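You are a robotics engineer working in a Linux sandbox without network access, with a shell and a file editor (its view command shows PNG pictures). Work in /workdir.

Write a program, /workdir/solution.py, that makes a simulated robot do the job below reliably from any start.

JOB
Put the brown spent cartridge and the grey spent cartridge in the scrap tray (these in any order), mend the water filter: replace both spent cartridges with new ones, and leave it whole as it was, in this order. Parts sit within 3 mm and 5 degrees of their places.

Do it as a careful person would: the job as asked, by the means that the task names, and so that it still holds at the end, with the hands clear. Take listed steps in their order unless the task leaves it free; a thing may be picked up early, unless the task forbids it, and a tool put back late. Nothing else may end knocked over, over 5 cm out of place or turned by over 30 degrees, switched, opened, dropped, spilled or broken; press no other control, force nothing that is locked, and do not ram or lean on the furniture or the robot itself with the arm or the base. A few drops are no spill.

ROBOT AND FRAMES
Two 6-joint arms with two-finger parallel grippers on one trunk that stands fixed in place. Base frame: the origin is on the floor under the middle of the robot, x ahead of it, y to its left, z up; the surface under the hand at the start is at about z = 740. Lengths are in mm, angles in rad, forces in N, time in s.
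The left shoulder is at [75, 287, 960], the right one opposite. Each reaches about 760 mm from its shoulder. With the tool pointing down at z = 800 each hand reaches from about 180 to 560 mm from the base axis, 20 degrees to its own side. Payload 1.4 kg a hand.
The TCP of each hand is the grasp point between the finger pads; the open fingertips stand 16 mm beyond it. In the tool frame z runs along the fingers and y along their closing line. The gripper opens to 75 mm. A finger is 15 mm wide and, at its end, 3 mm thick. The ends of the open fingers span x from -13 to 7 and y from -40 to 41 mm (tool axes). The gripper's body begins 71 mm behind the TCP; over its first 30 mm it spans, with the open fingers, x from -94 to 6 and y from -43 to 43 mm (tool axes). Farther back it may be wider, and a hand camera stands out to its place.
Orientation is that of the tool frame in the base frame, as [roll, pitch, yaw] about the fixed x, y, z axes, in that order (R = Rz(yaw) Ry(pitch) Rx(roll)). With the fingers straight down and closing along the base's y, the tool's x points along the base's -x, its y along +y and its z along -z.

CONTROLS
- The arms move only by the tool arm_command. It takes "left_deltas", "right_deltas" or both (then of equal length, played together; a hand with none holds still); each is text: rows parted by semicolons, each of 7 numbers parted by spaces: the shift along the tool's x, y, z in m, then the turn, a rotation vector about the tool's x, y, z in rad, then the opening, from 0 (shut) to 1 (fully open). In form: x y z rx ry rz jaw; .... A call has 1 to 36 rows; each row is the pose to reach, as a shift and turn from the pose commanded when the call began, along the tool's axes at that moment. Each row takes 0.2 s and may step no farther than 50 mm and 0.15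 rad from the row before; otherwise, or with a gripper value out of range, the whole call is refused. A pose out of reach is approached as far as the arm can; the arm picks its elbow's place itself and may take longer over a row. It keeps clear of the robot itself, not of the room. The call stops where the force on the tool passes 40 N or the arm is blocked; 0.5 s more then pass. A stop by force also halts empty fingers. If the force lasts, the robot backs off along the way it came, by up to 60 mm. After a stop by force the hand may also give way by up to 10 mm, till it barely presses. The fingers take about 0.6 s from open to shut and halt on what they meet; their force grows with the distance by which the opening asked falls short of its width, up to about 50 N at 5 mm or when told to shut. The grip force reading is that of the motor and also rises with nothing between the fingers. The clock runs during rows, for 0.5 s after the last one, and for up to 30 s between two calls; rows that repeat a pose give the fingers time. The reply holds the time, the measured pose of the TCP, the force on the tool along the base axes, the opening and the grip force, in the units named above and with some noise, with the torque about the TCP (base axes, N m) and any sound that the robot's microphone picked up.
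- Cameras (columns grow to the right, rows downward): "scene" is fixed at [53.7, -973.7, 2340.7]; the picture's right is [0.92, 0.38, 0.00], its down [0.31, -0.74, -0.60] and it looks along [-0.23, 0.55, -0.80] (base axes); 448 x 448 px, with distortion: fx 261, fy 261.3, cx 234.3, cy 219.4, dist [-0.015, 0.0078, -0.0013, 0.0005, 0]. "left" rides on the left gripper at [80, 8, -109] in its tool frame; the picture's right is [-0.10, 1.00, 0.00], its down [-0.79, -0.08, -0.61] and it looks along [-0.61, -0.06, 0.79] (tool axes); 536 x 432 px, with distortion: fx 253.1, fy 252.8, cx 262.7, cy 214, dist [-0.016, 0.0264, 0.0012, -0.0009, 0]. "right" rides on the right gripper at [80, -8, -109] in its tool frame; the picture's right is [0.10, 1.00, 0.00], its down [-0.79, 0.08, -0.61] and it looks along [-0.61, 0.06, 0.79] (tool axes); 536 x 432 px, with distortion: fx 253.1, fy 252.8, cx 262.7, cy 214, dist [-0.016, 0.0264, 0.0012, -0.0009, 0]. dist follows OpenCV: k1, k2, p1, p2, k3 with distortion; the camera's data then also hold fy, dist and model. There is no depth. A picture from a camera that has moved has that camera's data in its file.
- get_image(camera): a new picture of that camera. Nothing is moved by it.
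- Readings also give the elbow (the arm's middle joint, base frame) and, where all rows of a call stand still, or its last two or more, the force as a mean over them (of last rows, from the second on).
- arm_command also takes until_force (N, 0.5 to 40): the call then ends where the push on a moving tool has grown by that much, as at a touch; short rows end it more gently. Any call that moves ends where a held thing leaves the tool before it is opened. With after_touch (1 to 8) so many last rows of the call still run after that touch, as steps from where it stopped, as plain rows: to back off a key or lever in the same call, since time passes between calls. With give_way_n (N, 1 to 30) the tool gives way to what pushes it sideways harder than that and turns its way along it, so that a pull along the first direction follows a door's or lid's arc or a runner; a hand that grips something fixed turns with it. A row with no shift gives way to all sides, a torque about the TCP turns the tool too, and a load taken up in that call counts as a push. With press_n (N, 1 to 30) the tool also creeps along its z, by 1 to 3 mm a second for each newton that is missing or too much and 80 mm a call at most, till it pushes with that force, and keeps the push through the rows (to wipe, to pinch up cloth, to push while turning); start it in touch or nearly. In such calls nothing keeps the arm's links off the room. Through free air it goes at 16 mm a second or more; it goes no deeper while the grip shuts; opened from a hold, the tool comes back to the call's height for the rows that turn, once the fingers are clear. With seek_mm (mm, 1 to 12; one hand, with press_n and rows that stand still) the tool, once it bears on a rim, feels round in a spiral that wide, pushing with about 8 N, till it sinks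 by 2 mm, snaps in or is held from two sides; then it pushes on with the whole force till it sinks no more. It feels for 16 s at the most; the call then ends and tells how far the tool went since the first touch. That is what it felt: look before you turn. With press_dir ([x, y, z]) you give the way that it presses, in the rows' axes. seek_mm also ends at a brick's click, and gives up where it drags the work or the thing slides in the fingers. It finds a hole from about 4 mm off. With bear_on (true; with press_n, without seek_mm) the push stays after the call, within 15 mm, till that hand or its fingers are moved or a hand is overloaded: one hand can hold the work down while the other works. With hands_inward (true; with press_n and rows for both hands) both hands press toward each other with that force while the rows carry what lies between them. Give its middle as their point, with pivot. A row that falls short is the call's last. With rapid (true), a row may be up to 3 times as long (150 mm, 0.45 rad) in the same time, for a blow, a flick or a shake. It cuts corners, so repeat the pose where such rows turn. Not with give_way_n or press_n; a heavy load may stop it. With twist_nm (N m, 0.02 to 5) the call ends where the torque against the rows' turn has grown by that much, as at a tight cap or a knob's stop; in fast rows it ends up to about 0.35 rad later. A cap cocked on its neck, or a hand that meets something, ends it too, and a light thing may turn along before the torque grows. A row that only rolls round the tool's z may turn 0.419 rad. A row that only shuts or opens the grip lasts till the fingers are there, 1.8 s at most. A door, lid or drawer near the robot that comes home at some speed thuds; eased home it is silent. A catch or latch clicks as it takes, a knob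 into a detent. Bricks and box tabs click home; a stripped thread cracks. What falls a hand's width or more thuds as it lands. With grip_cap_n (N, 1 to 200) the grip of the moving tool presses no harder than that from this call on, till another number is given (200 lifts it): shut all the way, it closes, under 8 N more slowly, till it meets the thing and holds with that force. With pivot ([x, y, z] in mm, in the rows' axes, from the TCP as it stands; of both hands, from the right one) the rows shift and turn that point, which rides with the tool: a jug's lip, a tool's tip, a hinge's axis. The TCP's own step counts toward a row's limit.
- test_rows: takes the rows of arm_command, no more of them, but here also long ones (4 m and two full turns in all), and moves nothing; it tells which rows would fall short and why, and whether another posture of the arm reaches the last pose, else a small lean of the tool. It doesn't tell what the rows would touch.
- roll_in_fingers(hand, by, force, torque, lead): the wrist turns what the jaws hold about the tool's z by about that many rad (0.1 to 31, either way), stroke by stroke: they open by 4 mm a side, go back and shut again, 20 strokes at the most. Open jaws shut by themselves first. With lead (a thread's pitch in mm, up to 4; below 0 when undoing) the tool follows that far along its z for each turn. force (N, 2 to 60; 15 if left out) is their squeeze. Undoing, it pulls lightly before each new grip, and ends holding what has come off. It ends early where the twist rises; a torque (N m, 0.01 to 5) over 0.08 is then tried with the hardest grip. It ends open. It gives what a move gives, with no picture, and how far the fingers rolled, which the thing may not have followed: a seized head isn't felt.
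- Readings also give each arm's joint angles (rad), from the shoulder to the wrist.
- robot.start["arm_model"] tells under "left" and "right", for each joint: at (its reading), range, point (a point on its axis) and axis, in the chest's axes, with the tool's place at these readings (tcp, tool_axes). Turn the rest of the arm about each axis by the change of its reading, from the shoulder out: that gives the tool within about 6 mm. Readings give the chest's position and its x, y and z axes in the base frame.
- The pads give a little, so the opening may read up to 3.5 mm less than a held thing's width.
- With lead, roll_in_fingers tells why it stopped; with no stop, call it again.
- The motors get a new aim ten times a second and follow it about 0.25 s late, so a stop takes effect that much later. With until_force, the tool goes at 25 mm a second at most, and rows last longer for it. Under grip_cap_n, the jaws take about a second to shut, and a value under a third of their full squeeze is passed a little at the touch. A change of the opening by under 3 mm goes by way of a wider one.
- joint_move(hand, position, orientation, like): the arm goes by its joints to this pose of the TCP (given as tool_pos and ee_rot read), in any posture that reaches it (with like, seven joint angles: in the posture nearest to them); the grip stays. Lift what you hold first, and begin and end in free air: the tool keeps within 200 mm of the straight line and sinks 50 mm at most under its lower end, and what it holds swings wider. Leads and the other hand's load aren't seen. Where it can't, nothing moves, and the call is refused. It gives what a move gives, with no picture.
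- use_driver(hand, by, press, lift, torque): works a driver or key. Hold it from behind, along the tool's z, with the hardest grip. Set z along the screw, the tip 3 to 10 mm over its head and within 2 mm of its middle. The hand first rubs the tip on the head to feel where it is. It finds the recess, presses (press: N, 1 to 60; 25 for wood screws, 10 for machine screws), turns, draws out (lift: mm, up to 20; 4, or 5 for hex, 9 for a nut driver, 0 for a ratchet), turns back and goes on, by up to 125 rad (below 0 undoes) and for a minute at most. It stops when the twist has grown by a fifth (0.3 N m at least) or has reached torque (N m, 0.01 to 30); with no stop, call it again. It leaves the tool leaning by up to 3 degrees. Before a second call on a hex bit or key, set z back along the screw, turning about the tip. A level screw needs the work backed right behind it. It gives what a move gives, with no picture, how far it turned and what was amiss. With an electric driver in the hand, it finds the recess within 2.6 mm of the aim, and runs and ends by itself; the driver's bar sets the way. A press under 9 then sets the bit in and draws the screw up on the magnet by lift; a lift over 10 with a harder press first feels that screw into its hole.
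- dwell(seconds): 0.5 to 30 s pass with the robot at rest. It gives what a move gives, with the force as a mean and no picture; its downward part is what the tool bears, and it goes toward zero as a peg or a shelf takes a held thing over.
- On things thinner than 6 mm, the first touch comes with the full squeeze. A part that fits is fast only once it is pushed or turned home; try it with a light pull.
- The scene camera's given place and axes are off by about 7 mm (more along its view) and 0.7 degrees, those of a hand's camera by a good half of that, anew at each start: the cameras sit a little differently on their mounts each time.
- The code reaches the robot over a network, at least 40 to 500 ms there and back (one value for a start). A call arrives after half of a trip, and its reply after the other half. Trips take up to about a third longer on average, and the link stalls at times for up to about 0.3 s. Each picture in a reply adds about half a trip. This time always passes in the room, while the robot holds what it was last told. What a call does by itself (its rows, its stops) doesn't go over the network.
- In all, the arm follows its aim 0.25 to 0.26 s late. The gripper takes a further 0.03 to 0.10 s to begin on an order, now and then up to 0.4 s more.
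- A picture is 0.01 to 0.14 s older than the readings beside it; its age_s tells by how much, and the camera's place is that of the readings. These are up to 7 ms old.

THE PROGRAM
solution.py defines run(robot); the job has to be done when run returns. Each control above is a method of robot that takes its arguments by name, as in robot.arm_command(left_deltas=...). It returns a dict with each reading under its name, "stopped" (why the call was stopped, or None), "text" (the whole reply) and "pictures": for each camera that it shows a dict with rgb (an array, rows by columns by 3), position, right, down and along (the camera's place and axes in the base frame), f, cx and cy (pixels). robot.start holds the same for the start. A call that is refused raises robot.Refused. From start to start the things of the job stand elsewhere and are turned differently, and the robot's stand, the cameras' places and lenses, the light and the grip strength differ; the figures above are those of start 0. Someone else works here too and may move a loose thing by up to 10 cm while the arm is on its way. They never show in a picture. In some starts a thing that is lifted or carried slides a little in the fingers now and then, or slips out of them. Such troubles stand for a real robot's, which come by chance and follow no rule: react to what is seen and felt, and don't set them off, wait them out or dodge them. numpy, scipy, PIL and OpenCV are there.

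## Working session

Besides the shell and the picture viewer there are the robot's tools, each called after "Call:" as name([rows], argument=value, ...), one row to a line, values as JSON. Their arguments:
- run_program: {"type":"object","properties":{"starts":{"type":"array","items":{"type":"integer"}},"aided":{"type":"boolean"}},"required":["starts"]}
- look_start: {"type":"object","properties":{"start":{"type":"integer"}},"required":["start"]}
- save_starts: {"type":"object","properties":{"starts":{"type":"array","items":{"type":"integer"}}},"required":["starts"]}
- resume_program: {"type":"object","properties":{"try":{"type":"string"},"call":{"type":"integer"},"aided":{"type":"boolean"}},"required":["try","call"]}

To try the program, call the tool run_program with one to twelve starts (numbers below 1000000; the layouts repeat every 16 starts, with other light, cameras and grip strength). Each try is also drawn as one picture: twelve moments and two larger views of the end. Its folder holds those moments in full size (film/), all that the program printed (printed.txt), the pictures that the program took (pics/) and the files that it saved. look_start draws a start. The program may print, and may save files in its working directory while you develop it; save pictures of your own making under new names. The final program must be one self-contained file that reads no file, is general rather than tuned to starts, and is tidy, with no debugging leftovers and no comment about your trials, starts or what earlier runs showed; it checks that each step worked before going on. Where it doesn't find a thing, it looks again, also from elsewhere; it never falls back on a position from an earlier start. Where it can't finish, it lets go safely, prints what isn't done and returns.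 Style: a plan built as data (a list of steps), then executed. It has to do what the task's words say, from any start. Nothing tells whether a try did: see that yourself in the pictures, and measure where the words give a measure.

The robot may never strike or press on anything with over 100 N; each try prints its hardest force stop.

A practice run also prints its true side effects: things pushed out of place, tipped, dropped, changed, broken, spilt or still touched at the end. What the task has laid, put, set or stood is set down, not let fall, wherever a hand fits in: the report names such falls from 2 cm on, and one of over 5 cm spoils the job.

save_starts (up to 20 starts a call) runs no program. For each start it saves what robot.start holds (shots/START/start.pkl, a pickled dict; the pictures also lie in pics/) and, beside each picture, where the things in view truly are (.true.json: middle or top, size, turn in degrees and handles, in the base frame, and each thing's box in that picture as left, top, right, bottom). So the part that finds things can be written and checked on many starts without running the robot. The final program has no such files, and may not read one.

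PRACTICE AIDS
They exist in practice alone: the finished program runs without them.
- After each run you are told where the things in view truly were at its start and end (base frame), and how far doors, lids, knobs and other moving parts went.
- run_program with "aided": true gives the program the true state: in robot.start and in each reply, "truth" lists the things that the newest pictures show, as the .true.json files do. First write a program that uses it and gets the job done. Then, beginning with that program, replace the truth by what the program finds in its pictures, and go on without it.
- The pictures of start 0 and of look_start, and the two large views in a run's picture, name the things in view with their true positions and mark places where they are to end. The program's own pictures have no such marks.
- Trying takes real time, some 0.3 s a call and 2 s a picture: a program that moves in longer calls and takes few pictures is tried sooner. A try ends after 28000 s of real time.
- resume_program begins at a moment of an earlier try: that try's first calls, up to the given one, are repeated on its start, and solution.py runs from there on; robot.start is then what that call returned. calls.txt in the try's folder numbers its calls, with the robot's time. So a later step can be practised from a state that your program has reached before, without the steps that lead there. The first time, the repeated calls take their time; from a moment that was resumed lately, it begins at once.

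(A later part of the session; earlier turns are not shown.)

```bash
cd /workdir && wc -l src/* && cat build.sh && cat src/p1_geometry.py src/p2_shapes.py
```

```text
  162 src/p1_geometry.py
  229 src/p2_shapes.py
  311 src/p3_vision.py
  149 src/p4_arm.py
  346 src/p5_world.py
  208 src/p6_planning.py
  252 src/p7_skills.py
   50 src/p8_plan.py
 1707 total
#!/bin/bash
# build.sh [dev [extra.py]]
cd /workdir
python3 - "$@" <<'P'
import sys,glob
s="\n\n".join(open(f).read().rstrip("\n")+"\n" for f in sorted(glob.glob("src/p*.py")))
if len(sys.argv)>1:
    for f in sys.argv[2:]: s+="\n\n"+open(f).read()
    s+=open("dev/hook.py").read()
open("solution.py","w").write(s)
import dis,builtins,types
code=compile(s,"solution.py","exec"); g={"__name__":"__main__"}; exec(code,g)
def walk(c):
    for i in dis.get_instructions(c):
        if i.opname=="LOAD_GLOBAL" and i.argval not in g and not hasattr(builtins,i.argval): print("UNDEFINED",i.argval,c.co_name)
    for k in c.co_consts:
        if isinstance(k,types.CodeType): walk(k)
walk(code)
P
"""Replace both spent cartridges of a water filter jug.

The hand cameras find the parts by their outlines, and every sighting also corrects the
model of the arm that carried the camera. The job is a list of steps (see build_plan). Each
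step names a part and its goal; hand, grip and any stop on the table in between are chosen
from what is seen at that moment. Lengths are in mm, angles in rad.
"""
from dataclasses import dataclass
from functools import cached_property
from itertools import islice

import cv2
import numpy as np
from numpy.linalg import inv, norm
from scipy import ndimage
from scipy.sparse.csgraph import dijkstra
from scipy.spatial.transform import Rotation

# ---------------------------------------------------------------- poses

X, Y, Z = range(3)


def shift(x=0.0, y=0.0, z=0.0):
    """Translation as a 4x4 matrix; arrays give a stack of them."""
    offset = np.stack(np.broadcast_arrays(x, y, z), -1)
    pose = np.tile(np.eye(4), offset.shape[:-1] + (1, 1))
    pose[..., :3, 3] = offset
    return pose


def turn(axis, angle):
    """Rotation about X, Y or Z as a 4x4 matrix; an array gives a stack of them."""
    pose = np.tile(np.eye(4), np.shape(angle) + (1, 1))
    i, j = (axis + 1) % 3, (axis + 2) % 3
    pose[..., i, i] = pose[..., j, j] = np.cos(angle)
    pose[..., j, i] = np.sin(angle)
    pose[..., i, j] = -np.sin(angle)
    return pose


def twist(vector):
    """The pose with this shift and rotation vector."""
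    pose = shift(*vector[:3])
    pose[:3, :3] = cv2.Rodrigues(np.array(vector[3:], float))[0]
    return pose


def untwist(pose):
    return np.r_[pose[:3, 3], Rotation.from_matrix(pose[:3, :3]).as_rotvec()]


def apply(pose, points):
    """Points (n, 3) carried by a pose, or by each of a stack of poses."""
    return points @ np.swapaxes(pose[..., :3, :3], -1, -2) + pose[..., None, :3, 3]


def heading(pose):
    return np.arctan2(pose[..., 1, 0], pose[..., 0, 0])


def lean(pose):
    return np.arccos(np.clip(pose[..., 2, 2], -1, 1))


def near(pose, other, distance, angle):
    difference = untwist(inv(other) @ pose)
    return norm(difference[:3]) <= distance and norm(difference[3:]) <= angle


def unit(vectors):
    return vectors / (norm(vectors, axis=-1, keepdims=True) + 1e-12)


def lattice(*axes):
    """Every combination of the given values, one a row."""
    return np.stack(np.meshgrid(*axes, indexing="ij"), -1).reshape(-1, len(axes)).astype(float)


def jacobian(function, size, step=1e-5):
    """Derivative of a vector function at zero."""
    centre = function(np.zeros(size))
    return np.stack([(function(nudge) - centre) / step for nudge in step * np.eye(size)], -1)


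def distance_to(boxes, points):
    """From each point to the nearest box (pose of its middle, half sizes); negative inside."""
    nearest = np.full(points.shape[:-1], np.inf)
    for pose, half in boxes:
        beyond = np.abs((points - pose[:3, 3]) @ pose[:3, :3]) - half
        distance = norm(np.maximum(beyond, 0), axis=-1) + np.minimum(beyond.max(-1), 0)
        nearest = np.minimum(nearest, distance)
    return nearest


def in_sight(eye, points, boxes):
    """Whether the line from the eye to within 5 mm of each point passes all the boxes."""
    length = norm(points - eye, axis=-1)
    free = np.ones(length.shape, bool)
    for pose, half in boxes:
        start, way = (eye - pose[:3, 3]) @ pose[:3, :3], unit(points - eye) @ pose[:3, :3] + 1e-9
        one, other = (-half - start) / way, (half - start) / way
        enter, leave = np.minimum(one, other).max(-1), np.maximum(one, other).min(-1)
        free &= np.maximum(enter, 0) > np.minimum(leave, length - 5)
    return free


# ---------------------------------------------------------------- arm geometry
# Joints: swing, shoulder, elbow, wrist pitch, wrist yaw, roll; signed alike for both arms.

SIDES = {"left": 1.0, "right": -1.0}
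ARM_BASE = np.array([60.0, 300.0, 960.0])
SHOULDER_OFFSET, UPPER_ARM, WRIST_LINK = 20.0, 264.0, 74.0
FOREARM, FOREARM_KINK = np.hypot(245.0, 60.0), np.arctan2(60.0, 245.0)
WRIST_TO_TOOL = turn(Y, np.pi / 2) @ shift(44.0, 0.0, 166.3)
JOINTS_LOW = np.array([-1.9, -1.0, 0.33, -1.5, -1.5, -2.02])
JOINTS_HIGH = np.array([1.9, 2.0, 2.7, 1.51, 1.5, 2.02])


def arm_frames(side, joints):
    """Frames of the elbow, the wrist and the tool."""
    swing, shoulder, elbow, pitch, yaw, roll = np.moveaxis(np.asarray(joints, float), -1, 0)
    at_elbow = (shift(*ARM_BASE * [1, side, 1]) @ turn(Z, swing) @ shift(SHOULDER_OFFSET)
                @ turn(Y, shoulder) @ shift(z=UPPER_ARM))
    at_wrist = at_elbow @ turn(Y, elbow - np.pi / 2 - FOREARM_KINK) @ shift(FOREARM)
    at_tool = (at_wrist @ turn(Y, pitch + FOREARM_KINK) @ shift(WRIST_LINK) @ turn(Z, yaw)
               @ turn(X, roll) @ WRIST_TO_TOOL)
    return at_elbow, at_wrist, at_tool


def tool_pose(side, joints):
    return arm_frames(side, joints)[2]


def solve_joints(side, tool):
    """Joint angles for a tool pose. Beyond reach the elbow comes out straight, past its limit."""
    flange = tool @ inv(WRIST_TO_TOOL)
    x, y, z = np.moveaxis(flange[..., :3, 3] - ARM_BASE * [1, side, 1], -1, 0)
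    swing = np.arctan2(y, x)
    local = turn(Z, -swing) @ flange
    dip = np.arctan2(-local[..., 2, 0], local[..., 0, 0])
    out = np.hypot(x, y) - SHOULDER_OFFSET - WRIST_LINK * np.cos(dip)
    up = z + WRIST_LINK * np.sin(dip)
    bend = np.arccos(np.clip((out ** 2 + up ** 2 - UPPER_ARM ** 2 - FOREARM ** 2)
                             / (2 * UPPER_ARM * FOREARM), -1, 1))
    shoulder = np.arctan2(out, up) - np.arctan2(FOREARM * np.sin(bend),
                                                UPPER_ARM + FOREARM * np.cos(bend))
    elbow = bend + FOREARM_KINK
    return np.stack([swing, shoulder, elbow, dip - shoulder - elbow + np.pi / 2,
                     np.arcsin(np.clip(local[..., 1, 0], -1, 1)),
                     np.arctan2(-local[..., 1, 2], local[..., 1, 1])], -1)


def gripper_balls(opening):
    """Fingers, body and camera as balls (x, y, z, radius) in the tool frame."""
    finger = np.array([[0, 2, 10, 7], [-7, 2, -3, 11], [-2, 4, -22, 10], [-22, 2, -22, 11],
                       [-10, 8, -52, 17], [-42, 6, -52, 17]]) + [0, opening / 2, 0, 0]
    body = lattice([-14, -44, -74], [-30, 30], [-86], [23])
    rear = [[-44, 0, -125, 36], [-44, 0, -170, 44], [35, 0, -115, 15], [84, 0, -115, 27]]
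    return np.vstack([finger, finger * [1, -1, 1, 1], body, rear])


# ---------------------------------------------------------------- shapes of the parts
# Each part's frame lies under its middle, z up. The jug's x points to its handle, the
# lid's x away from its arrow. A cartridge's rib and the sockets' notches point along -y.

TABLE = 740.0
RIM_HEIGHT = 142.0
LID_SEAT = shift(z=135.0)
SOCKETS = (shift(-32.5, 0.0, 45.0), shift(57.5, 0.0, 45.0))
TRAY_FLOOR = 4.0
SHEET_LEAN = 0.47


def slab(half_x, half_y, radius, z, x=0.0):
    """Corner points of a level rounded rectangle."""
    angle = (np.linspace(0, np.pi / 2, 7) + np.arange(4)[:, None] * np.pi / 2).ravel()
    sign = np.repeat([[1, 1], [-1, 1], [-1, -1], [1, -1]], 7, axis=0)
    return np.c_[x + sign[:, 0] * (half_x - radius) + radius * np.cos(angle),
                 sign[:, 1] * (half_y - radius) + radius * np.sin(angle), np.full(28, z)]


def disc(radius, z):
    angle = np.linspace(0, 2 * np.pi, 40, endpoint=False)
    return np.c_[radius * np.cos(angle), radius * np.sin(angle), np.full(40, z)]


def on_sheet(points):
    """Points (across, up) of the leaning instruction sheet, in the frame of its foot."""
    across, up = np.asarray(points, float).T
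    return np.c_[across, up * np.sin(SHEET_LEAN), up * np.cos(SHEET_LEAN)]


def box(x, y, z, frame=np.eye(4)):
    """A box from its three ranges, as (pose of its middle, half sizes)."""
    low, high = np.array([x, y, z], float).T
    return frame @ shift(*(low + high) / 2), (high - low) / 2


def blueness(rgb):
    return np.log((rgb[..., 2] + 12) / (rgb[..., 0] + 12))


def redness(rgb):
    return np.log((rgb[..., 0] + 12) / (rgb[..., 1] + 12))


def brightness(rgb):
    return np.log(rgb.mean(-1) + 10)


# How strongly the colours inside and outside of an outline speak for it; 1 is just enough.
CONTRASTS = {
    "blue": lambda inside, outside: (blueness(inside) - blueness(outside)) / 0.2,
    "pale": lambda inside, outside: (blueness(outside) - blueness(inside)) / 0.2,
    "red": lambda inside, outside: (redness(inside) - redness(outside)) / 0.25,
    "light": lambda inside, outside: (brightness(inside) - brightness(outside)) / 0.05,
    "dark": lambda inside, outside: (brightness(outside) - brightness(inside)) / 0.05,
    "black": lambda inside, outside: (brightness(outside) - brightness(inside)) / 0.3,
    "any": lambda inside, outside: norm(np.log((inside + 20) / (outside + 20)), axis=-1) / 0.16,
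}


@dataclass(eq=False)
class Piece:
    """A convex piece of a part, the kind of edge it shows and the pieces that blot it out."""
    corners: np.ndarray
    edge: str = None
    blotted_by: tuple = ()


@dataclass(eq=False)
class Shape:
    pieces: dict
    colour: str
    stencil: np.ndarray     # rows of x, y, z, weight: where the colour is to be, and not to be
    boxes: list             # the part as an obstacle
    centre: float           # height of the middle of what the cameras see of it
    balls: np.ndarray = None    # the part as a load: rows of x, y, z, radius
    grips: tuple = ()

    @property
    def face(self):
        """Points all over what the cameras see of the part."""
        return self.stencil[self.stencil[:, 3] > 0, :3]

    @cached_property
    def radius(self):
        return max(norm(piece.corners - [0, 0, self.centre], axis=1).max()
                   for piece in self.pieces.values())

    def from_back_to_front(self, eye):
        """The pieces, which are listed from the bottom up, as they hide each other from an eye."""
        names = list(self.pieces)[::1 if eye[2] > self.centre else -1]
        if "rib" in names:
            names.remove("rib")
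            names.insert(names.index("body") + (eye[1] < -25), "rib")
        return [self.pieces[name] for name in names]

    @property
    def marks(self):
        """The pieces that tell which way the part is turned."""
        return [piece for name, piece in self.pieces.items() if name in ("pointer", "rib")]


@dataclass
class Grip:
    tool: np.ndarray        # in the part's frame
    width: float
    cost: float

    @property
    def opening(self):
        return min(self.width + 30, 75.0)


def grips_on_bar(middle, length, thickness, tilts):
    """Grips on a tab or knob that runs along x: across it, along it, or a little askew."""
    grips = []
    for quarter, askew, tilt in lattice(range(4), [0, -0.3, 0.3], np.radians(tilts)):
        angle = quarter * np.pi / 2 + askew
        tool = shift(*middle) @ turn(Z, angle) @ turn(Y, np.pi - tilt) @ shift(z=-6)
        width = length * abs(np.sin(angle)) + thickness * abs(np.cos(angle))
        grips.append(Grip(tool, width, 1.5 * (quarter % 2) + 20 * abs(askew) + 2 * tilt ** 2))
    return tuple(grips)


def grips_on_body(roll):
    """Grips round a cartridge that lies on its side, with this direction of its own downward."""
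    return [Grip(shift(z=30) @ turn(Z, roll) @ turn(Y, np.pi - tilt) @ turn(Z, flip), 52, 1.0)
            for tilt, flip in lattice(np.radians([45, 50, 60, 75, 90, 105, 120, 135]), [0, np.pi])]


def stencil(outlines, z, border, step=2.5):
    """Positive weights inside the level outlines and negative ones on a border round them."""
    low, high = np.vstack(outlines).min(0) - border, np.vstack(outlines).max(0) + border
    points = lattice(np.arange(low[0], high[0], step), np.arange(low[1], high[1], step))
    depth = np.max([depth_inside(outline[:, :2], points) for outline in outlines], axis=0)
    weight = np.where(depth > 0, 1.0, -0.5 * (depth > -border))
    return np.c_[points, np.full(len(points), z), weight][weight != 0]


def depth_inside(polygon, points):
    """How far points lie inside the convex hull of a polygon; negative outside."""
    hull = cv2.convexHull(polygon.astype(np.float32))[:, 0].astype(float)
    along = np.roll(hull, -1, axis=0) - hull
    outward = unit(np.c_[along[:, 1], -along[:, 0]])
    return ((hull * outward).sum(1) - points @ outward.T).min(-1)


def cartridge_shape(colour, top_edge, body_edge):
    layers = {
        "body": [disc(20.5, 0), disc(25, 12), disc(25, 56.5)],
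        "rib": [lattice([-4.5, 4.5], [-30, -24], [32, 56.5])],
        "cap": [disc(29, 56.5), disc(29, 60.7), disc(14, 64.5)],
        "pointer": [lattice([-4, 4], [-27], [57, 62.5]), lattice([0], [-34.6], [57, 62.5])],
        "tab": [slab(16, 5.6, 2, 63), slab(16, 5.6, 2, 84.8), slab(14.8, 4.4, 1, 86)],
    }
    pieces = {name: Piece(np.vstack(rings), body_edge if name == "body" else top_edge,
                          tuple(other for other in layers if other != name))
              for name, rings in layers.items()}
    return Shape(pieces, colour, stencil([disc(30, 0)], 59, 12),
                 [box((-26, 26), (-29, 26), (0, 64)), box((-16, 16), (-6, 6), (64, 86))], 60,
                 np.array([[0, 0, 24, 28.0], [0, 0, 56, 32.0]]),
                 grips_on_bar((0, 0, 79), 32, 11.5, range(-50, 61, 10)))


def lid_shape():
    plate = [slab(114 - cut, 59 - cut, 15 - cut, z)
             for cut, z in ((1.7, 6.7), (0, 8.4), (0, 11.3), (1.7, 13))]
    knob = [slab(24.5, 8.3, 3, 13, 5), slab(24.5, 8.3, 3, 35.5, 5), slab(23, 6.8, 1.5, 37, 5)]
    arrow = [[-108.5, 0, 13.3], [-86, 13.3, 13.3], [-86, -13.3, 13.3]]
    pieces = {"plate": Piece(np.vstack(plate), "blue", ("knob",)),
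              "knob": Piece(np.vstack(knob), "any"),
              "pointer": Piece(np.array(arrow), "pale", ("knob",))}
    return Shape(pieces, "blue", stencil([plate[1]], 13, 15),
                 [box((-114, 114), (-59, 59), (0, 13)), box((-20, 30), (-9, 9), (13, 37))], 13,
                 lattice(np.linspace(-103, 103, 9), np.linspace(-48, 48, 5), [8], [14]),
                 grips_on_bar((3, 0, 28), 49, 17.5, range(-30, 51, 10)))


def jug_shape():
    outer, inner = slab(97.5, 55, 11, RIM_HEIGHT, 12.5), slab(94.5, 52, 8, RIM_HEIGHT, 12.5)
    points = lattice(np.arange(-100, 125, 1.5), np.arange(-70, 70, 1.5))
    gap = np.abs(depth_inside(outer[:, :2], points) - 1.5)
    weight = (gap < 2) - 0.4 * ((gap > 7) & (gap < 12))
    boxes = [box((-113, 113), (-58, 58), (0, 100)), box((113, 163), (-10, 10), (20, 135)),
             box((-113, 113), (52, 58), (100, 142)), box((-113, 113), (-58, -52), (100, 142)),
             box((-113, -82), (-58, 58), (100, 142)), box((107, 113), (-58, 58), (100, 142))]
    return Shape({"outer": Piece(outer, "light"), "inner": Piece(inner, "dark")}, "line",
                 np.c_[points, np.full(len(points), RIM_HEIGHT), weight][weight != 0],
                 boxes, RIM_HEIGHT)


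def tray_shape():
    top = slab(75, 95, 16, 30)
    boxes = [box((-75, 75), (-95, 95), (0, 3)),
             box((-75, 75), (89, 95), (0, 30)), box((-75, 75), (-95, -89), (0, 30)),
             box((69, 75), (-95, 95), (0, 30)), box((-75, -69), (-95, 95), (0, 30))]
    corners = np.vstack([top, slab(75, 95, 16, 26), slab(70, 90, 13, 0)])
    return Shape({"tray": Piece(corners, "red")}, "red", stencil([top], 28, 15), boxes, 25)


def sheet_shape():
    drawings = [np.array(corners, float) for corners in (
        [[5, 28], [158, 28], [158, 107], [5, 107]],
        [[-157, 130], [-52, 107], [-63, 62], [-172, 88]],
        [[91, 238], [168, 221], [161, 187], [82, 205]])]
    points = lattice(np.arange(-200, 200, 2.5), [16, 40, 72, 96, 120, 160, 212])
    blue = np.max([depth_inside(drawing, points) for drawing in drawings], axis=0) > 0
    boxes = [box((-215, 215), (-5, 10), (0, 302), turn(X, -SHEET_LEAN)),
             box((-215, 215), (60, 200), (0, 100)), box((-900, 900), (290, 400), (0, 900))]
    return Shape({number: Piece(on_sheet(drawing), "blue") for number, drawing in
                  enumerate(drawings)},
                 "blue", np.c_[on_sheet(points), np.where(blue, 1.0, -0.4)], boxes, 90)


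NEW_CARTRIDGE = cartridge_shape("blue", "blue", None)
SPENT_CARTRIDGE = cartridge_shape("dull", "any", "any")
LID, JUG, TRAY, SHEET = lid_shape(), jug_shape(), tray_shape(), sheet_shape()
JUG_HANDLE = lattice([113, 163], [-9, 9], [20, 135])
TRUNK = [box((-120, 150), (-430, 430), (790, 900)), box((-90, 90), (-90, 90), (0, 790)),
         box((-70, 70), (-60, 60), (900, 1700))]
# The outline of a finger in its hand camera, from the outer root over the tip to the inner
# root (tool frame, y from the pad), and the hull that holds the whole finger with a margin.
FINGER_OUTLINE = np.array([[7.5, 21.5, -50], [7.4, 13.3, -30], [5.4, 6.8, -8], [7.3, 3.5, 4],
                           [6.1, 2.1, 16], [5.3, 0, 16], [-6.5, 0, 16], [-19.8, 0, 0],
                           [-32.3, 0, -20], [-40, 0, -31]])
FINGER_HULL = np.vstack([FINGER_OUTLINE, [[8, 26, -75], [8, 0, -75], [-70, 0, -70]]])
```

```bash
cd /workdir && cat src/p3_vision.py src/p4_arm.py
```

```text
# ---------------------------------------------------------------- pictures

CELL = 5.0
MAP_X, MAP_Y = np.arange(100.0, 1050.0, CELL), np.arange(-750.0, 750.0, CELL)
MAP_POINTS = lattice(MAP_X, MAP_Y, [0.0]).reshape(len(MAP_X), len(MAP_Y), 3)
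# All that is estimated makes one vector: 14 errors for each arm, 6 numbers for each of the eight
# things. Methods that take a change tell what would be if that vector were changed by so much.
UNCHANGED = np.zeros(2 * 14 + 8 * 6)


def sample(image, pixels):
    """The image's values at pixels (rows, columns, 2); zero outside of it."""
    pixels = pixels.astype(np.float32)
    return cv2.remap(image, pixels[..., 0], pixels[..., 1], cv2.INTER_LINEAR)


def paint(image, polygon, value, margin=0):
    """Fill the convex hull of a polygon, and a margin round it."""
    hull = cv2.convexHull(np.round(polygon * 8).astype(np.int32))
    cv2.fillConvexPoly(image, hull, value, shift=3)
    if margin:
        cv2.polylines(image, [hull], True, value, 2 * margin, shift=3)


def commonest_colour(colours):
    """The median of the colours that share the commonest tint among the brighter half."""
    colours = colours[brightness(colours) >= np.median(brightness(colours))]
    tints = np.c_[blueness(colours), redness(colours)]
    return np.median(colours[norm(tints - np.median(tints, axis=0), axis=1) < 0.15], axis=0)


def camera_pose(picture):
    pose = shift(*picture["position"])
    axes = np.c_[picture["right"], picture["down"], picture["along"]]
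    pose[:3, :3] = Rotation.from_matrix(axes).as_matrix()
    return pose


class View:
    """A hand camera's picture, with the readings of its arm."""

    def __init__(self, arm, picture):
        self.arm, self.lens = arm, picture
        gain = np.clip(150 / (np.percentile(picture["rgb"], 85) + 1), 1, 2.5)
        self.rgb = (gain * picture["rgb"]).astype(np.float32)
        self.read_tool = camera_pose(picture) @ inv(arm.given_mount)
        self.opening = arm.opening

    def camera(self, change=UNCHANGED):
        """Where the camera truly was, as far as the arm's errors are known."""
        return self.arm.camera(self.read_tool, change)

    def project(self, points):
        """Pixels of points given in the camera's frame."""
        lens = self.lens
        k1, k2, p1, p2, k3 = lens.get("dist", np.zeros(5))
        x, y = np.moveaxis(points[..., :2] / np.maximum(points[..., 2:], 10), -1, 0)
        r = np.minimum(x * x + y * y, 2.5)
        radial = 1 + r * (k1 + r * (k2 + r * k3))
        u = x * radial + 2 * p1 * x * y + p2 * (r + 2 * x * x)
        v = y * radial + p1 * (r + 2 * y * y) + 2 * p2 * x * y
        return np.stack([lens["f"] * u + lens["cx"],
                         lens.get("fy", lens["f"]) * v + lens["cy"]], -1)

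    def from_above(self, image, height):
        """The image as a map, taking all that it shows to lie at this height."""
        return self.at(image, MAP_POINTS + [0, 0, height])

    def frame_mask(self):
        mask = np.zeros(self.rgb.shape[:2], np.float32)
        mask[4:-4, 4:-4] = 1
        return mask

    def open_mask(self):
        """1 where the gripper is not in the way."""
        mask, tool = self.frame_mask(), inv(self.arm.mount())
        finger = FINGER_HULL + [0, self.opening / 2, 0]
        for hull in (finger, finger * [1, -1, 1], lattice([8], [-100, 100], [-65, -110])):
            paint(mask, self.project(apply(tool, hull)), 0, margin=3)
        return mask

    def at(self, image, points):
        """The image's values at points of the base frame; zero where they are out of view."""
        points = apply(inv(self.camera()), points)
        return sample(image, self.project(points)) * (points[..., 2] > 30)

    def share(self, thing):
        """How much of a thing is in view, from 0 to 1."""
        return self.at(self.open_mask(), apply(thing.pose(), thing.shape.face)[None]).mean()

    def clarity(self, thing):
        """How well a thing should show; not above zero if it is mostly out of view."""
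        return (self.share(thing) - 0.4) / norm(thing.centre() - self.camera()[:3, 3])

    def evidence(self, colour):
        """For each pixel, from -1 to 1, how much it looks like a shape's colour."""
        smooth = cv2.GaussianBlur(self.rgb, (0, 0), 0.7)
        table = self.arm.table_colour
        if colour == "blue":
            value = (blueness(smooth) - blueness(table) - 0.62) / 0.25
        elif colour == "red":
            value = (redness(smooth) - redness(table) - 0.55) / 0.15
        elif colour == "line":
            ridge = cv2.morphologyEx(brightness(smooth), cv2.MORPH_TOPHAT, np.ones((11, 11)))
            value = cv2.dilate(ridge, np.ones((3, 3))) / 0.09 - 1
        else:
            off_tint = np.hypot((blueness(smooth) - blueness(table)) / 0.11,
                                (redness(smooth) - redness(table)) / 0.07)
            vivid = np.maximum(self.evidence("blue"), self.evidence("red"))
            value = np.minimum(3 * (off_tint - 1), -vivid)
        return np.clip(value, -1, 1).astype(np.float32)


def outline(pieces, pose, spacing=0.012):
    """Points, their tangents and their pieces on the outline that a camera sees at this pose."""
    flat, found = {}, []
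    for name, piece in pieces.items():
        seen = apply(pose, piece.corners)
        depth = np.maximum(seen[:, 2], 10)
        flat[name] = seen[:, :2] / depth[:, None], depth
    for name, piece in pieces.items():
        if piece.edge is None:
            continue
        image, depth = flat[name]
        start = cv2.convexHull((100 * image).astype(np.float32), returnPoints=False)[:, 0]
        end = np.roll(start, -1)
        run = np.r_[0, np.cumsum(norm(image[end] - image[start], axis=1))]
        place = np.interp(np.arange(spacing / 2, run[-1], min(spacing, run[-1] / 40)), run,
                          np.arange(len(run)))
        start, end, part = start[place.astype(int)], end[place.astype(int)], place % 1
        spots = image[start] + (image[end] - image[start]) * part[:, None]
        keep = np.abs(spots).max(1) < 1.2
        below = inv(pose)[2, 3] < piece.corners[:, 2].min()
        for other in set(piece.blotted_by) & set(pieces):
            if pieces[other].edge or below or name == "rib" and inv(pose)[1, 3] > -25:
                keep &= depth_inside(flat[other][0], spots) < -0.004
        part = part * depth[start] / (part * depth[start] + (1 - part) * depth[end])
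        along = piece.corners[end] - piece.corners[start]
        points = piece.corners[start] + along * part[:, None]
        found.append((points[keep], unit(along)[keep], np.full(keep.sum(), piece)))
    return tuple(np.concatenate(column) for column in zip(*found))


def finger_outline(opening):
    """Points, tangents and pieces of both fingers in the tool frame."""
    along = np.diff(FINGER_OUTLINE, axis=0)
    part = np.linspace(0.05, 0.95, 9)[:, None, None]
    points = (FINGER_OUTLINE[:-1] + part * along).reshape(-1, 3) + [0, opening / 2, 0]
    tangents = np.tile(unit(along), (9, 1))
    return (np.vstack([points, points * [1, -1, 1]]), np.vstack([-tangents, tangents * [1, -1, 1]]),
            np.full(2 * len(points), Piece(FINGER_OUTLINE, "black")))


def outline_pixels(view, pose, points, tangents):
    """Pixels of outline points, and the outward normals there."""
    pixels = view.project(apply(pose, points))
    along = unit(view.project(apply(pose, points + 0.05 * tangents)) - pixels)
    return pixels, along[..., ::-1] * [1, -1]


def find_edges(view, pixels, normals, pieces, reach):
    """The nearest fitting edge across each outline point: its pixel, and whether there is one."""
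    steps = np.arange(-reach - 2.5, reach + 2.6, 0.5)
    profile = sample(view.rgb, pixels[:, None] + normals[:, None] * steps[:, None])
    slope = norm(ndimage.gaussian_filter1d(profile, 1.4, axis=1, order=1), axis=2)
    before, here, after = slope[:, 3:-5], slope[:, 4:-4], slope[:, 5:-3]
    profile = ndimage.gaussian_filter1d(profile, 1.0, axis=1)
    contrast = np.zeros_like(here)
    for piece in set(pieces):
        rows = pieces == piece
        contrast[rows] = CONTRASTS[piece.edge](profile[rows, :-8], profile[rows, 8:])
    merit = ((here >= before) & (here > after) & (contrast > 1)) * contrast * np.sqrt(here)
    best = np.arange(len(pixels)), (merit * np.exp(-0.5 * (steps[4:-4] / reach) ** 2)).argmax(1)
    curve = np.minimum(before[best] - 2 * here[best] + after[best], -1e-6)
    offset = steps[best[1] + 4] + np.clip(0.25 * (before[best] - after[best]) / curve, -0.5, 0.5)
    return pixels + normals * offset[:, None], merit[best] > 0


@dataclass
class Fit:
    pose: np.ndarray            # of the shape, in the camera's frame
    information: np.ndarray     # what the edges tell about that pose
    visible: tuple = ()         # the piece for each point of the outline that is in view
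    matched: tuple = ()         # and for each point that lies on an edge of the picture
    lopsided: bool = False      # whether only the edges along the shape match, or those across it

    @property
    def good(self):
        return len(self.matched) >= max(30, 0.55 * len(self.visible)) and not self.lopsided

    @property
    def merit(self):
        return 2 * len(self.matched) - len(self.visible)

    def shows(self, piece):
        return self.matched.count(piece) >= max(10, 0.7 * self.visible.count(piece))

    def ignore_spin(self, expected):
        """Keep only what doesn't depend on how the shape is turned about its own axis."""
        spin = turn(Z, heading(inv(self.pose) @ expected))
        axes = np.kron(np.eye(2), spin[:3, :3])
        coupling = self.information[5]
        rest = self.information - np.outer(coupling, coupling) / (coupling[5] + 1e-9)
        self.pose, self.information = self.pose @ spin, axes.T @ rest @ axes

    def weigh(self, expected, spread):
        """How the pose differs from an expected one, and the inverse covariance of that."""
        return (untwist(inv(expected) @ self.pose),
                np.linalg.solve(np.eye(6) + self.information @ spread, self.information))

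    def agrees(self, expected, spread):
        difference, weight = self.weigh(expected, spread)
        return self.good and difference @ weight @ difference < 45 and norm(difference[3:]) < 0.5


def fit_outline(view, trace, mask, expected, spread, reaches):
    """Move an outline onto the picture's edges, starting at the expected pose.

    trace(pose) gives the visible outline; spread is the covariance of the expected pose.
    """
    fit, trust = Fit(expected, np.zeros((6, 6))), inv(spread)
    for reach in reaches:
        points, tangents, pieces = trace(fit.pose)
        if len(points) < 10:
            return Fit(expected, np.zeros((6, 6)))
        pixels, normals = outline_pixels(view, fit.pose, points, tangents)
        edges, found = find_edges(view, pixels, normals, pieces, reach)
        visible = sample(mask, pixels[None])[0] > 0.99
        found &= visible & (sample(mask, edges[None])[0] > 0.99)

        def misses(step):
            return ((view.project(apply(fit.pose @ twist(step), points)) - edges) * normals).sum(1)

        for _ in range(3):
            miss, slope = misses(np.zeros(6)), jacobian(misses, 6)
            weight = found / (1 + (4 * miss / reach) ** 2) / (reach / 2) ** 2
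            fit.information = slope.T @ (slope * weight[:, None])
            pull = slope.T @ (weight * miss) + trust @ untwist(inv(expected) @ fit.pose)
            fit.pose = fit.pose @ twist(-np.linalg.solve(fit.information + trust, pull))
        close = found & (np.abs(misses(np.zeros(6))) < 1.0)
        fit.visible, fit.matched = tuple(pieces[visible]), tuple(pieces[close])
        fit.lopsided = any(close[group].sum() < 0.4 * group.sum() - 3
                           for group in visible & (np.abs(tangents.T[:2]) > 0.9))
    fit.information *= 30 / max(len(fit.matched), 30)   # neighbouring points err alike
    return fit


def match_stencil(pattern, maps, yaws):
    """For each cell of the table, the best agreement (up to 1) of a stencil and its yaw.

    maps holds a map of evidence for each height of the stencil.
    """
    half = int(norm(pattern[:, :2], axis=1).max() / CELL) + 2
    scores = np.zeros((len(yaws), len(MAP_X), len(MAP_Y)), np.float32)
    for score, yaw in zip(scores, yaws):
        for height, evidence in maps.items():
            layer = pattern[pattern[:, 2] == height]
            cells = np.round(apply(turn(Z, yaw), layer[:, :3]) / CELL).astype(int) + half
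            kernel = np.zeros((2 * half + 1, 2 * half + 1), np.float32)
            np.add.at(kernel, (cells[:, 0], cells[:, 1]), layer[:, 3])
            score += cv2.filter2D(evidence, -1, kernel, borderType=cv2.BORDER_CONSTANT)
    return scores.max(0) / np.abs(pattern[:, 3]).sum(), np.asarray(yaws)[scores.argmax(0)]


def match_silhouettes(view, evidence, shape, poses, play):
    """Score a part's silhouette at poses before the camera, each shifted by up to play cells.

    A cell is 1/36 of the part's radius. Returns the scores and the shifted poses.
    """
    middle = apply(poses, np.array([[0, 0, shape.centre]])).mean(0)[0]
    ahead, distance, half = unit(middle), norm(middle) * 36 / shape.radius, 44
    across = unit(np.cross([0, 1, 0], ahead))
    axes = np.array([across, np.cross(ahead, across), ahead])
    steps = np.arange(-half - play, half + play + 1.0)
    rays = lattice(steps, steps, [distance])[:, [1, 0, 2]] @ axes
    window = sample(evidence, view.project(rays).reshape(len(steps), len(steps), 2))
    scores, shifted = [], []
    for pose in poses:
        image = np.zeros((4 * half + 2, 4 * half + 2), np.float32)
        for piece in shape.from_back_to_front(inv(pose)[:3, 3]):
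            seen = apply(pose, piece.corners) @ axes.T
            paint(image, 2 * (seen[:, :2] / seen[:, 2:] * distance + half) + 0.5,
                  float(piece.edge not in (None, "pale")))
        image = cv2.resize(image, None, fx=0.5, fy=0.5, interpolation=cv2.INTER_AREA)
        _, score, _, (column, row) = cv2.minMaxLoc(cv2.matchTemplate(window, image, cv2.TM_CCORR))
        scores.append(score)
        shifted.append(shift(*shape.radius / 36 * ([column - play, row - play, 0] @ axes)) @ pose)
    return np.array(scores), np.array(shifted)


def crossing(eyes, points):
    """The point nearest to the lines from the eyes through the points."""
    ways = unit(points - eyes)
    weights = 1.001 * np.eye(3) - ways[:, :, None] * ways[:, None]
    return np.linalg.solve(weights.sum(0), np.einsum("nij,nj->i", weights, points))


def straight_edge(points, slopes, inside, outward, play, farthest=350):
    """The line beyond the inside points across which the slopes agree best: normal, offset.

    Where no line stands out, it is the farthest one that was tried.
    """
    lines = [(0.025, *outward, (inside @ outward).max() + farthest)]
    for normal in turn(Z, np.arange(-play, play, 0.012))[:, :2, :2] @ outward:
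        offsets = (inside @ normal).max() + np.arange(40, farthest, CELL)
        total, count = (np.histogram(points @ normal, offsets, weights=weights)[0]
                        for weights in (slopes @ normal, None))
        step = np.abs(ndimage.gaussian_filter1d(total / np.maximum(count, 90), 1))
        step *= np.linspace(1, 0.5, len(step))
        lines.append((step.max(), *normal, offsets[step.argmax()] - CELL))
    return max(lines)[1:]
# ---------------------------------------------------------------- the arms

FULL_OPENING = 75.0
# What the readings leave out: six joint offsets, the sag of shoulder and elbow for each metre
# of lever, and the shift and turn of the camera on its mount.
USUAL_ERRORS = np.r_[np.zeros(6), 0.02, 0.05, np.zeros(6)]
ERROR_SPREAD = np.repeat([0.04, 0.06, 5.0, 0.006], [6, 2, 3, 3])
JOINT_STIFFNESS = np.repeat([80e3, 10e3], 3)    # N mm a rad


class Trouble(Exception):
    """Something could not be done as planned."""


class Arm:
    """One arm. Poses and joint angles are true ones, unless they are called read or aimed."""

    def __init__(self, robot, name, slot):
        self.robot, self.name, self.side, self.slot = robot, name, SIDES[name], slot
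        self.errors = USUAL_ERRORS.copy()
        self.table_colour = None
        self.take_readings(robot.start)
        self.given_mount = inv(self.read_tool) @ camera_pose(robot.start["pictures"][name])
        self.aimed_tool, self.aimed_opening = self.read_tool, min(self.opening, FULL_OPENING)
        self.trim = np.zeros(6)
        self.heard = ""

    def take_readings(self, reply):
        angles = reply[f"{self.name}_ee_rot"]
        self.read_tool = shift(*reply[f"{self.name}_tool_pos"])
        self.read_tool[:3, :3] = Rotation.from_euler("xyz", angles).as_matrix()
        self.opening = reply[f"{self.name}_gripper_width"]

    def slack(self, joints, errors):
        """By how much the true joint angles exceed the read ones."""
        elbow, _, tool = arm_frames(self.side, joints)
        hand = (tool @ [-44, 0, -120, 1])[..., :2]
        levers = np.zeros_like(joints)
        levers[..., 1] = norm(hand - ARM_BASE[:2] * [1, self.side], axis=-1) - SHOULDER_OFFSET
        levers[..., 2] = norm(hand - elbow[..., :2, 3], axis=-1)
        return errors[:6] + levers / 1000 * np.r_[0, errors[6:8], 0, 0, 0]

    def joints(self):
        read = solve_joints(self.side, self.read_tool)
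        return read + self.slack(read, self.errors)

    def tool(self):
        return tool_pose(self.side, self.joints())

    def boxes(self):
        _, wrist, tool = arm_frames(self.side, self.joints())
        return [box((-270, 50), (-45, 45), (-45, 45), wrist),
                box((-50, 10), (-50, 50), (-70, 16), tool),
                box((-97, 112), (-55, 55), (-220, -70), tool)]

    def mount(self, change=UNCHANGED):
        """The camera in the tool frame."""
        errors = self.errors + change[self.slot]
        return shift(*errors[8:11]) @ self.given_mount @ twist(np.r_[0, 0, 0, errors[11:]])

    def camera(self, read_tool, change=UNCHANGED):
        read = solve_joints(self.side, read_tool)
        joints = read + self.slack(read, self.errors + change[self.slot])
        return tool_pose(self.side, joints) @ self.mount(change)

    def pose(self, change=UNCHANGED):
        """The frame in which a held thing is kept: that of the camera that sees it."""
        return self.camera(self.read_tool, change)

    def as_read(self, joints):
        return joints - self.slack(joints - self.slack(joints, self.errors), self.errors)

    def leeway(self, joints):
        """How far the joints stay from their nearest limit; negative beyond it."""
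        read = joints - self.slack(joints, self.errors)
        within = np.minimum(read - JOINTS_LOW, JOINTS_HIGH - read).min(-1)
        return np.minimum(within, joints[..., 2] - JOINTS_LOW[2])

    def view(self):
        picture = self.robot.get_image(camera=self.name)["pictures"][self.name]
        view = View(self, picture)
        self.read_tool = view.read_tool
        return view

    def send(self, aims):
        """One call through these aimed tool poses."""
        rows = [np.r_[untwist(inv(self.aimed_tool) @ aim) / np.repeat([1000, 1], 3),
                      self.aimed_opening / FULL_OPENING] for aim in aims]
        text = "; ".join(" ".join(f"{value:.6f}" for value in row) for row in rows)
        reply = self.robot.arm_command(**{f"{self.name}_deltas": text})
        self.take_readings(reply)
        self.aimed_tool = aims[-1]
        self.heard += reply.get("heard") or ""
        if reply["stopped"] or "out of reach" in reply["text"]:
            self.aimed_tool, self.trim = self.read_tool, np.zeros(6)
            raise Trouble(reply["stopped"] or f"the {self.name} arm fell short of its aim")

    def follow(self, way, stride=32.0, rest=2):
        """Go through these joint angles, by up to stride mm a row, and come to rest."""
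        aims, last = [], solve_joints(self.side, self.aimed_tool)
        for goal in np.clip(self.as_read(np.array(way)) + self.trim, JOINTS_LOW, JOINTS_HIGH):
            probe = tool_pose(self.side, np.linspace(last, goal, 11))
            steps = np.array([untwist(step) for step in inv(probe[:-1]) @ probe[1:]])
            rows = 10 * (norm(steps.reshape(-1, 2, 3), axis=2) / [stride, 0.125]).max()
            aims.extend(tool_pose(self.side, np.linspace(last, goal, int(rows) + 2)[1:]))
            last = goal
        aims += aims[-1:] * rest
        for first in range(0, len(aims), 36):
            self.send(aims[first:first + 36])

    def glide(self, tool, stride=10.0):
        """Take the tool to a pose along a straight line."""
        aimed = solve_joints(self.side, self.aimed_tool) - self.trim
        start = tool_pose(self.side, aimed + self.slack(aimed, self.errors))
        step = untwist(inv(start) @ tool)
        parts = np.linspace(0, 1, int(norm(step[:3]) / stride) + 2)[1:]
        way = np.array([start @ twist(part * step) for part in parts])
        self.follow(solve_joints(self.side, way), 1.2 * stride)

    def press(self, tool, force, point, wiggle=0.0):
        """Bear with a force at a point of the tool frame, turning to and fro by the wiggle.

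        The aim lies beyond the pose by as much as the soft joints give under that force.
        """
        way, middle = [], shift(*(tool @ np.r_[point, 1])[:3])
        for angle in wiggle * np.array([0, 1, -1, 1, -1, 0]) if wiggle else [0]:
            joints = solve_joints(self.side, middle @ turn(Z, angle) @ inv(middle) @ tool)
            levers = jacobian(lambda step: tool_pose(self.side, joints + step) @ np.r_[point, 1], 6)
            way += [joints + force @ levers[:3] / JOINT_STIFFNESS] * 2
        self.follow(way, 12)

    def rise(self, height):
        """Go straight up from where the tool is."""
        self.trim = np.zeros(6)
        self.glide(shift(z=height) @ self.tool())

    def miss(self, tool, point=(0, 0, 0)):
        """Where a point of the tool frame is, less where it would be at this tool pose."""
        return ((self.tool() - tool) @ np.r_[point, 1])[:3]

    def learn_lag(self, tool):
        """Aim beyond later poses by most of what the joints now lag behind this one."""
        lag = solve_joints(self.side, tool) - self.joints()
        self.trim = np.clip(self.trim + 0.7 * lag, -0.02, 0.02)

    def set_opening(self, opening):
        if opening != self.aimed_opening:
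            self.aimed_opening = opening
            self.send([self.aimed_tool] * 2)
```

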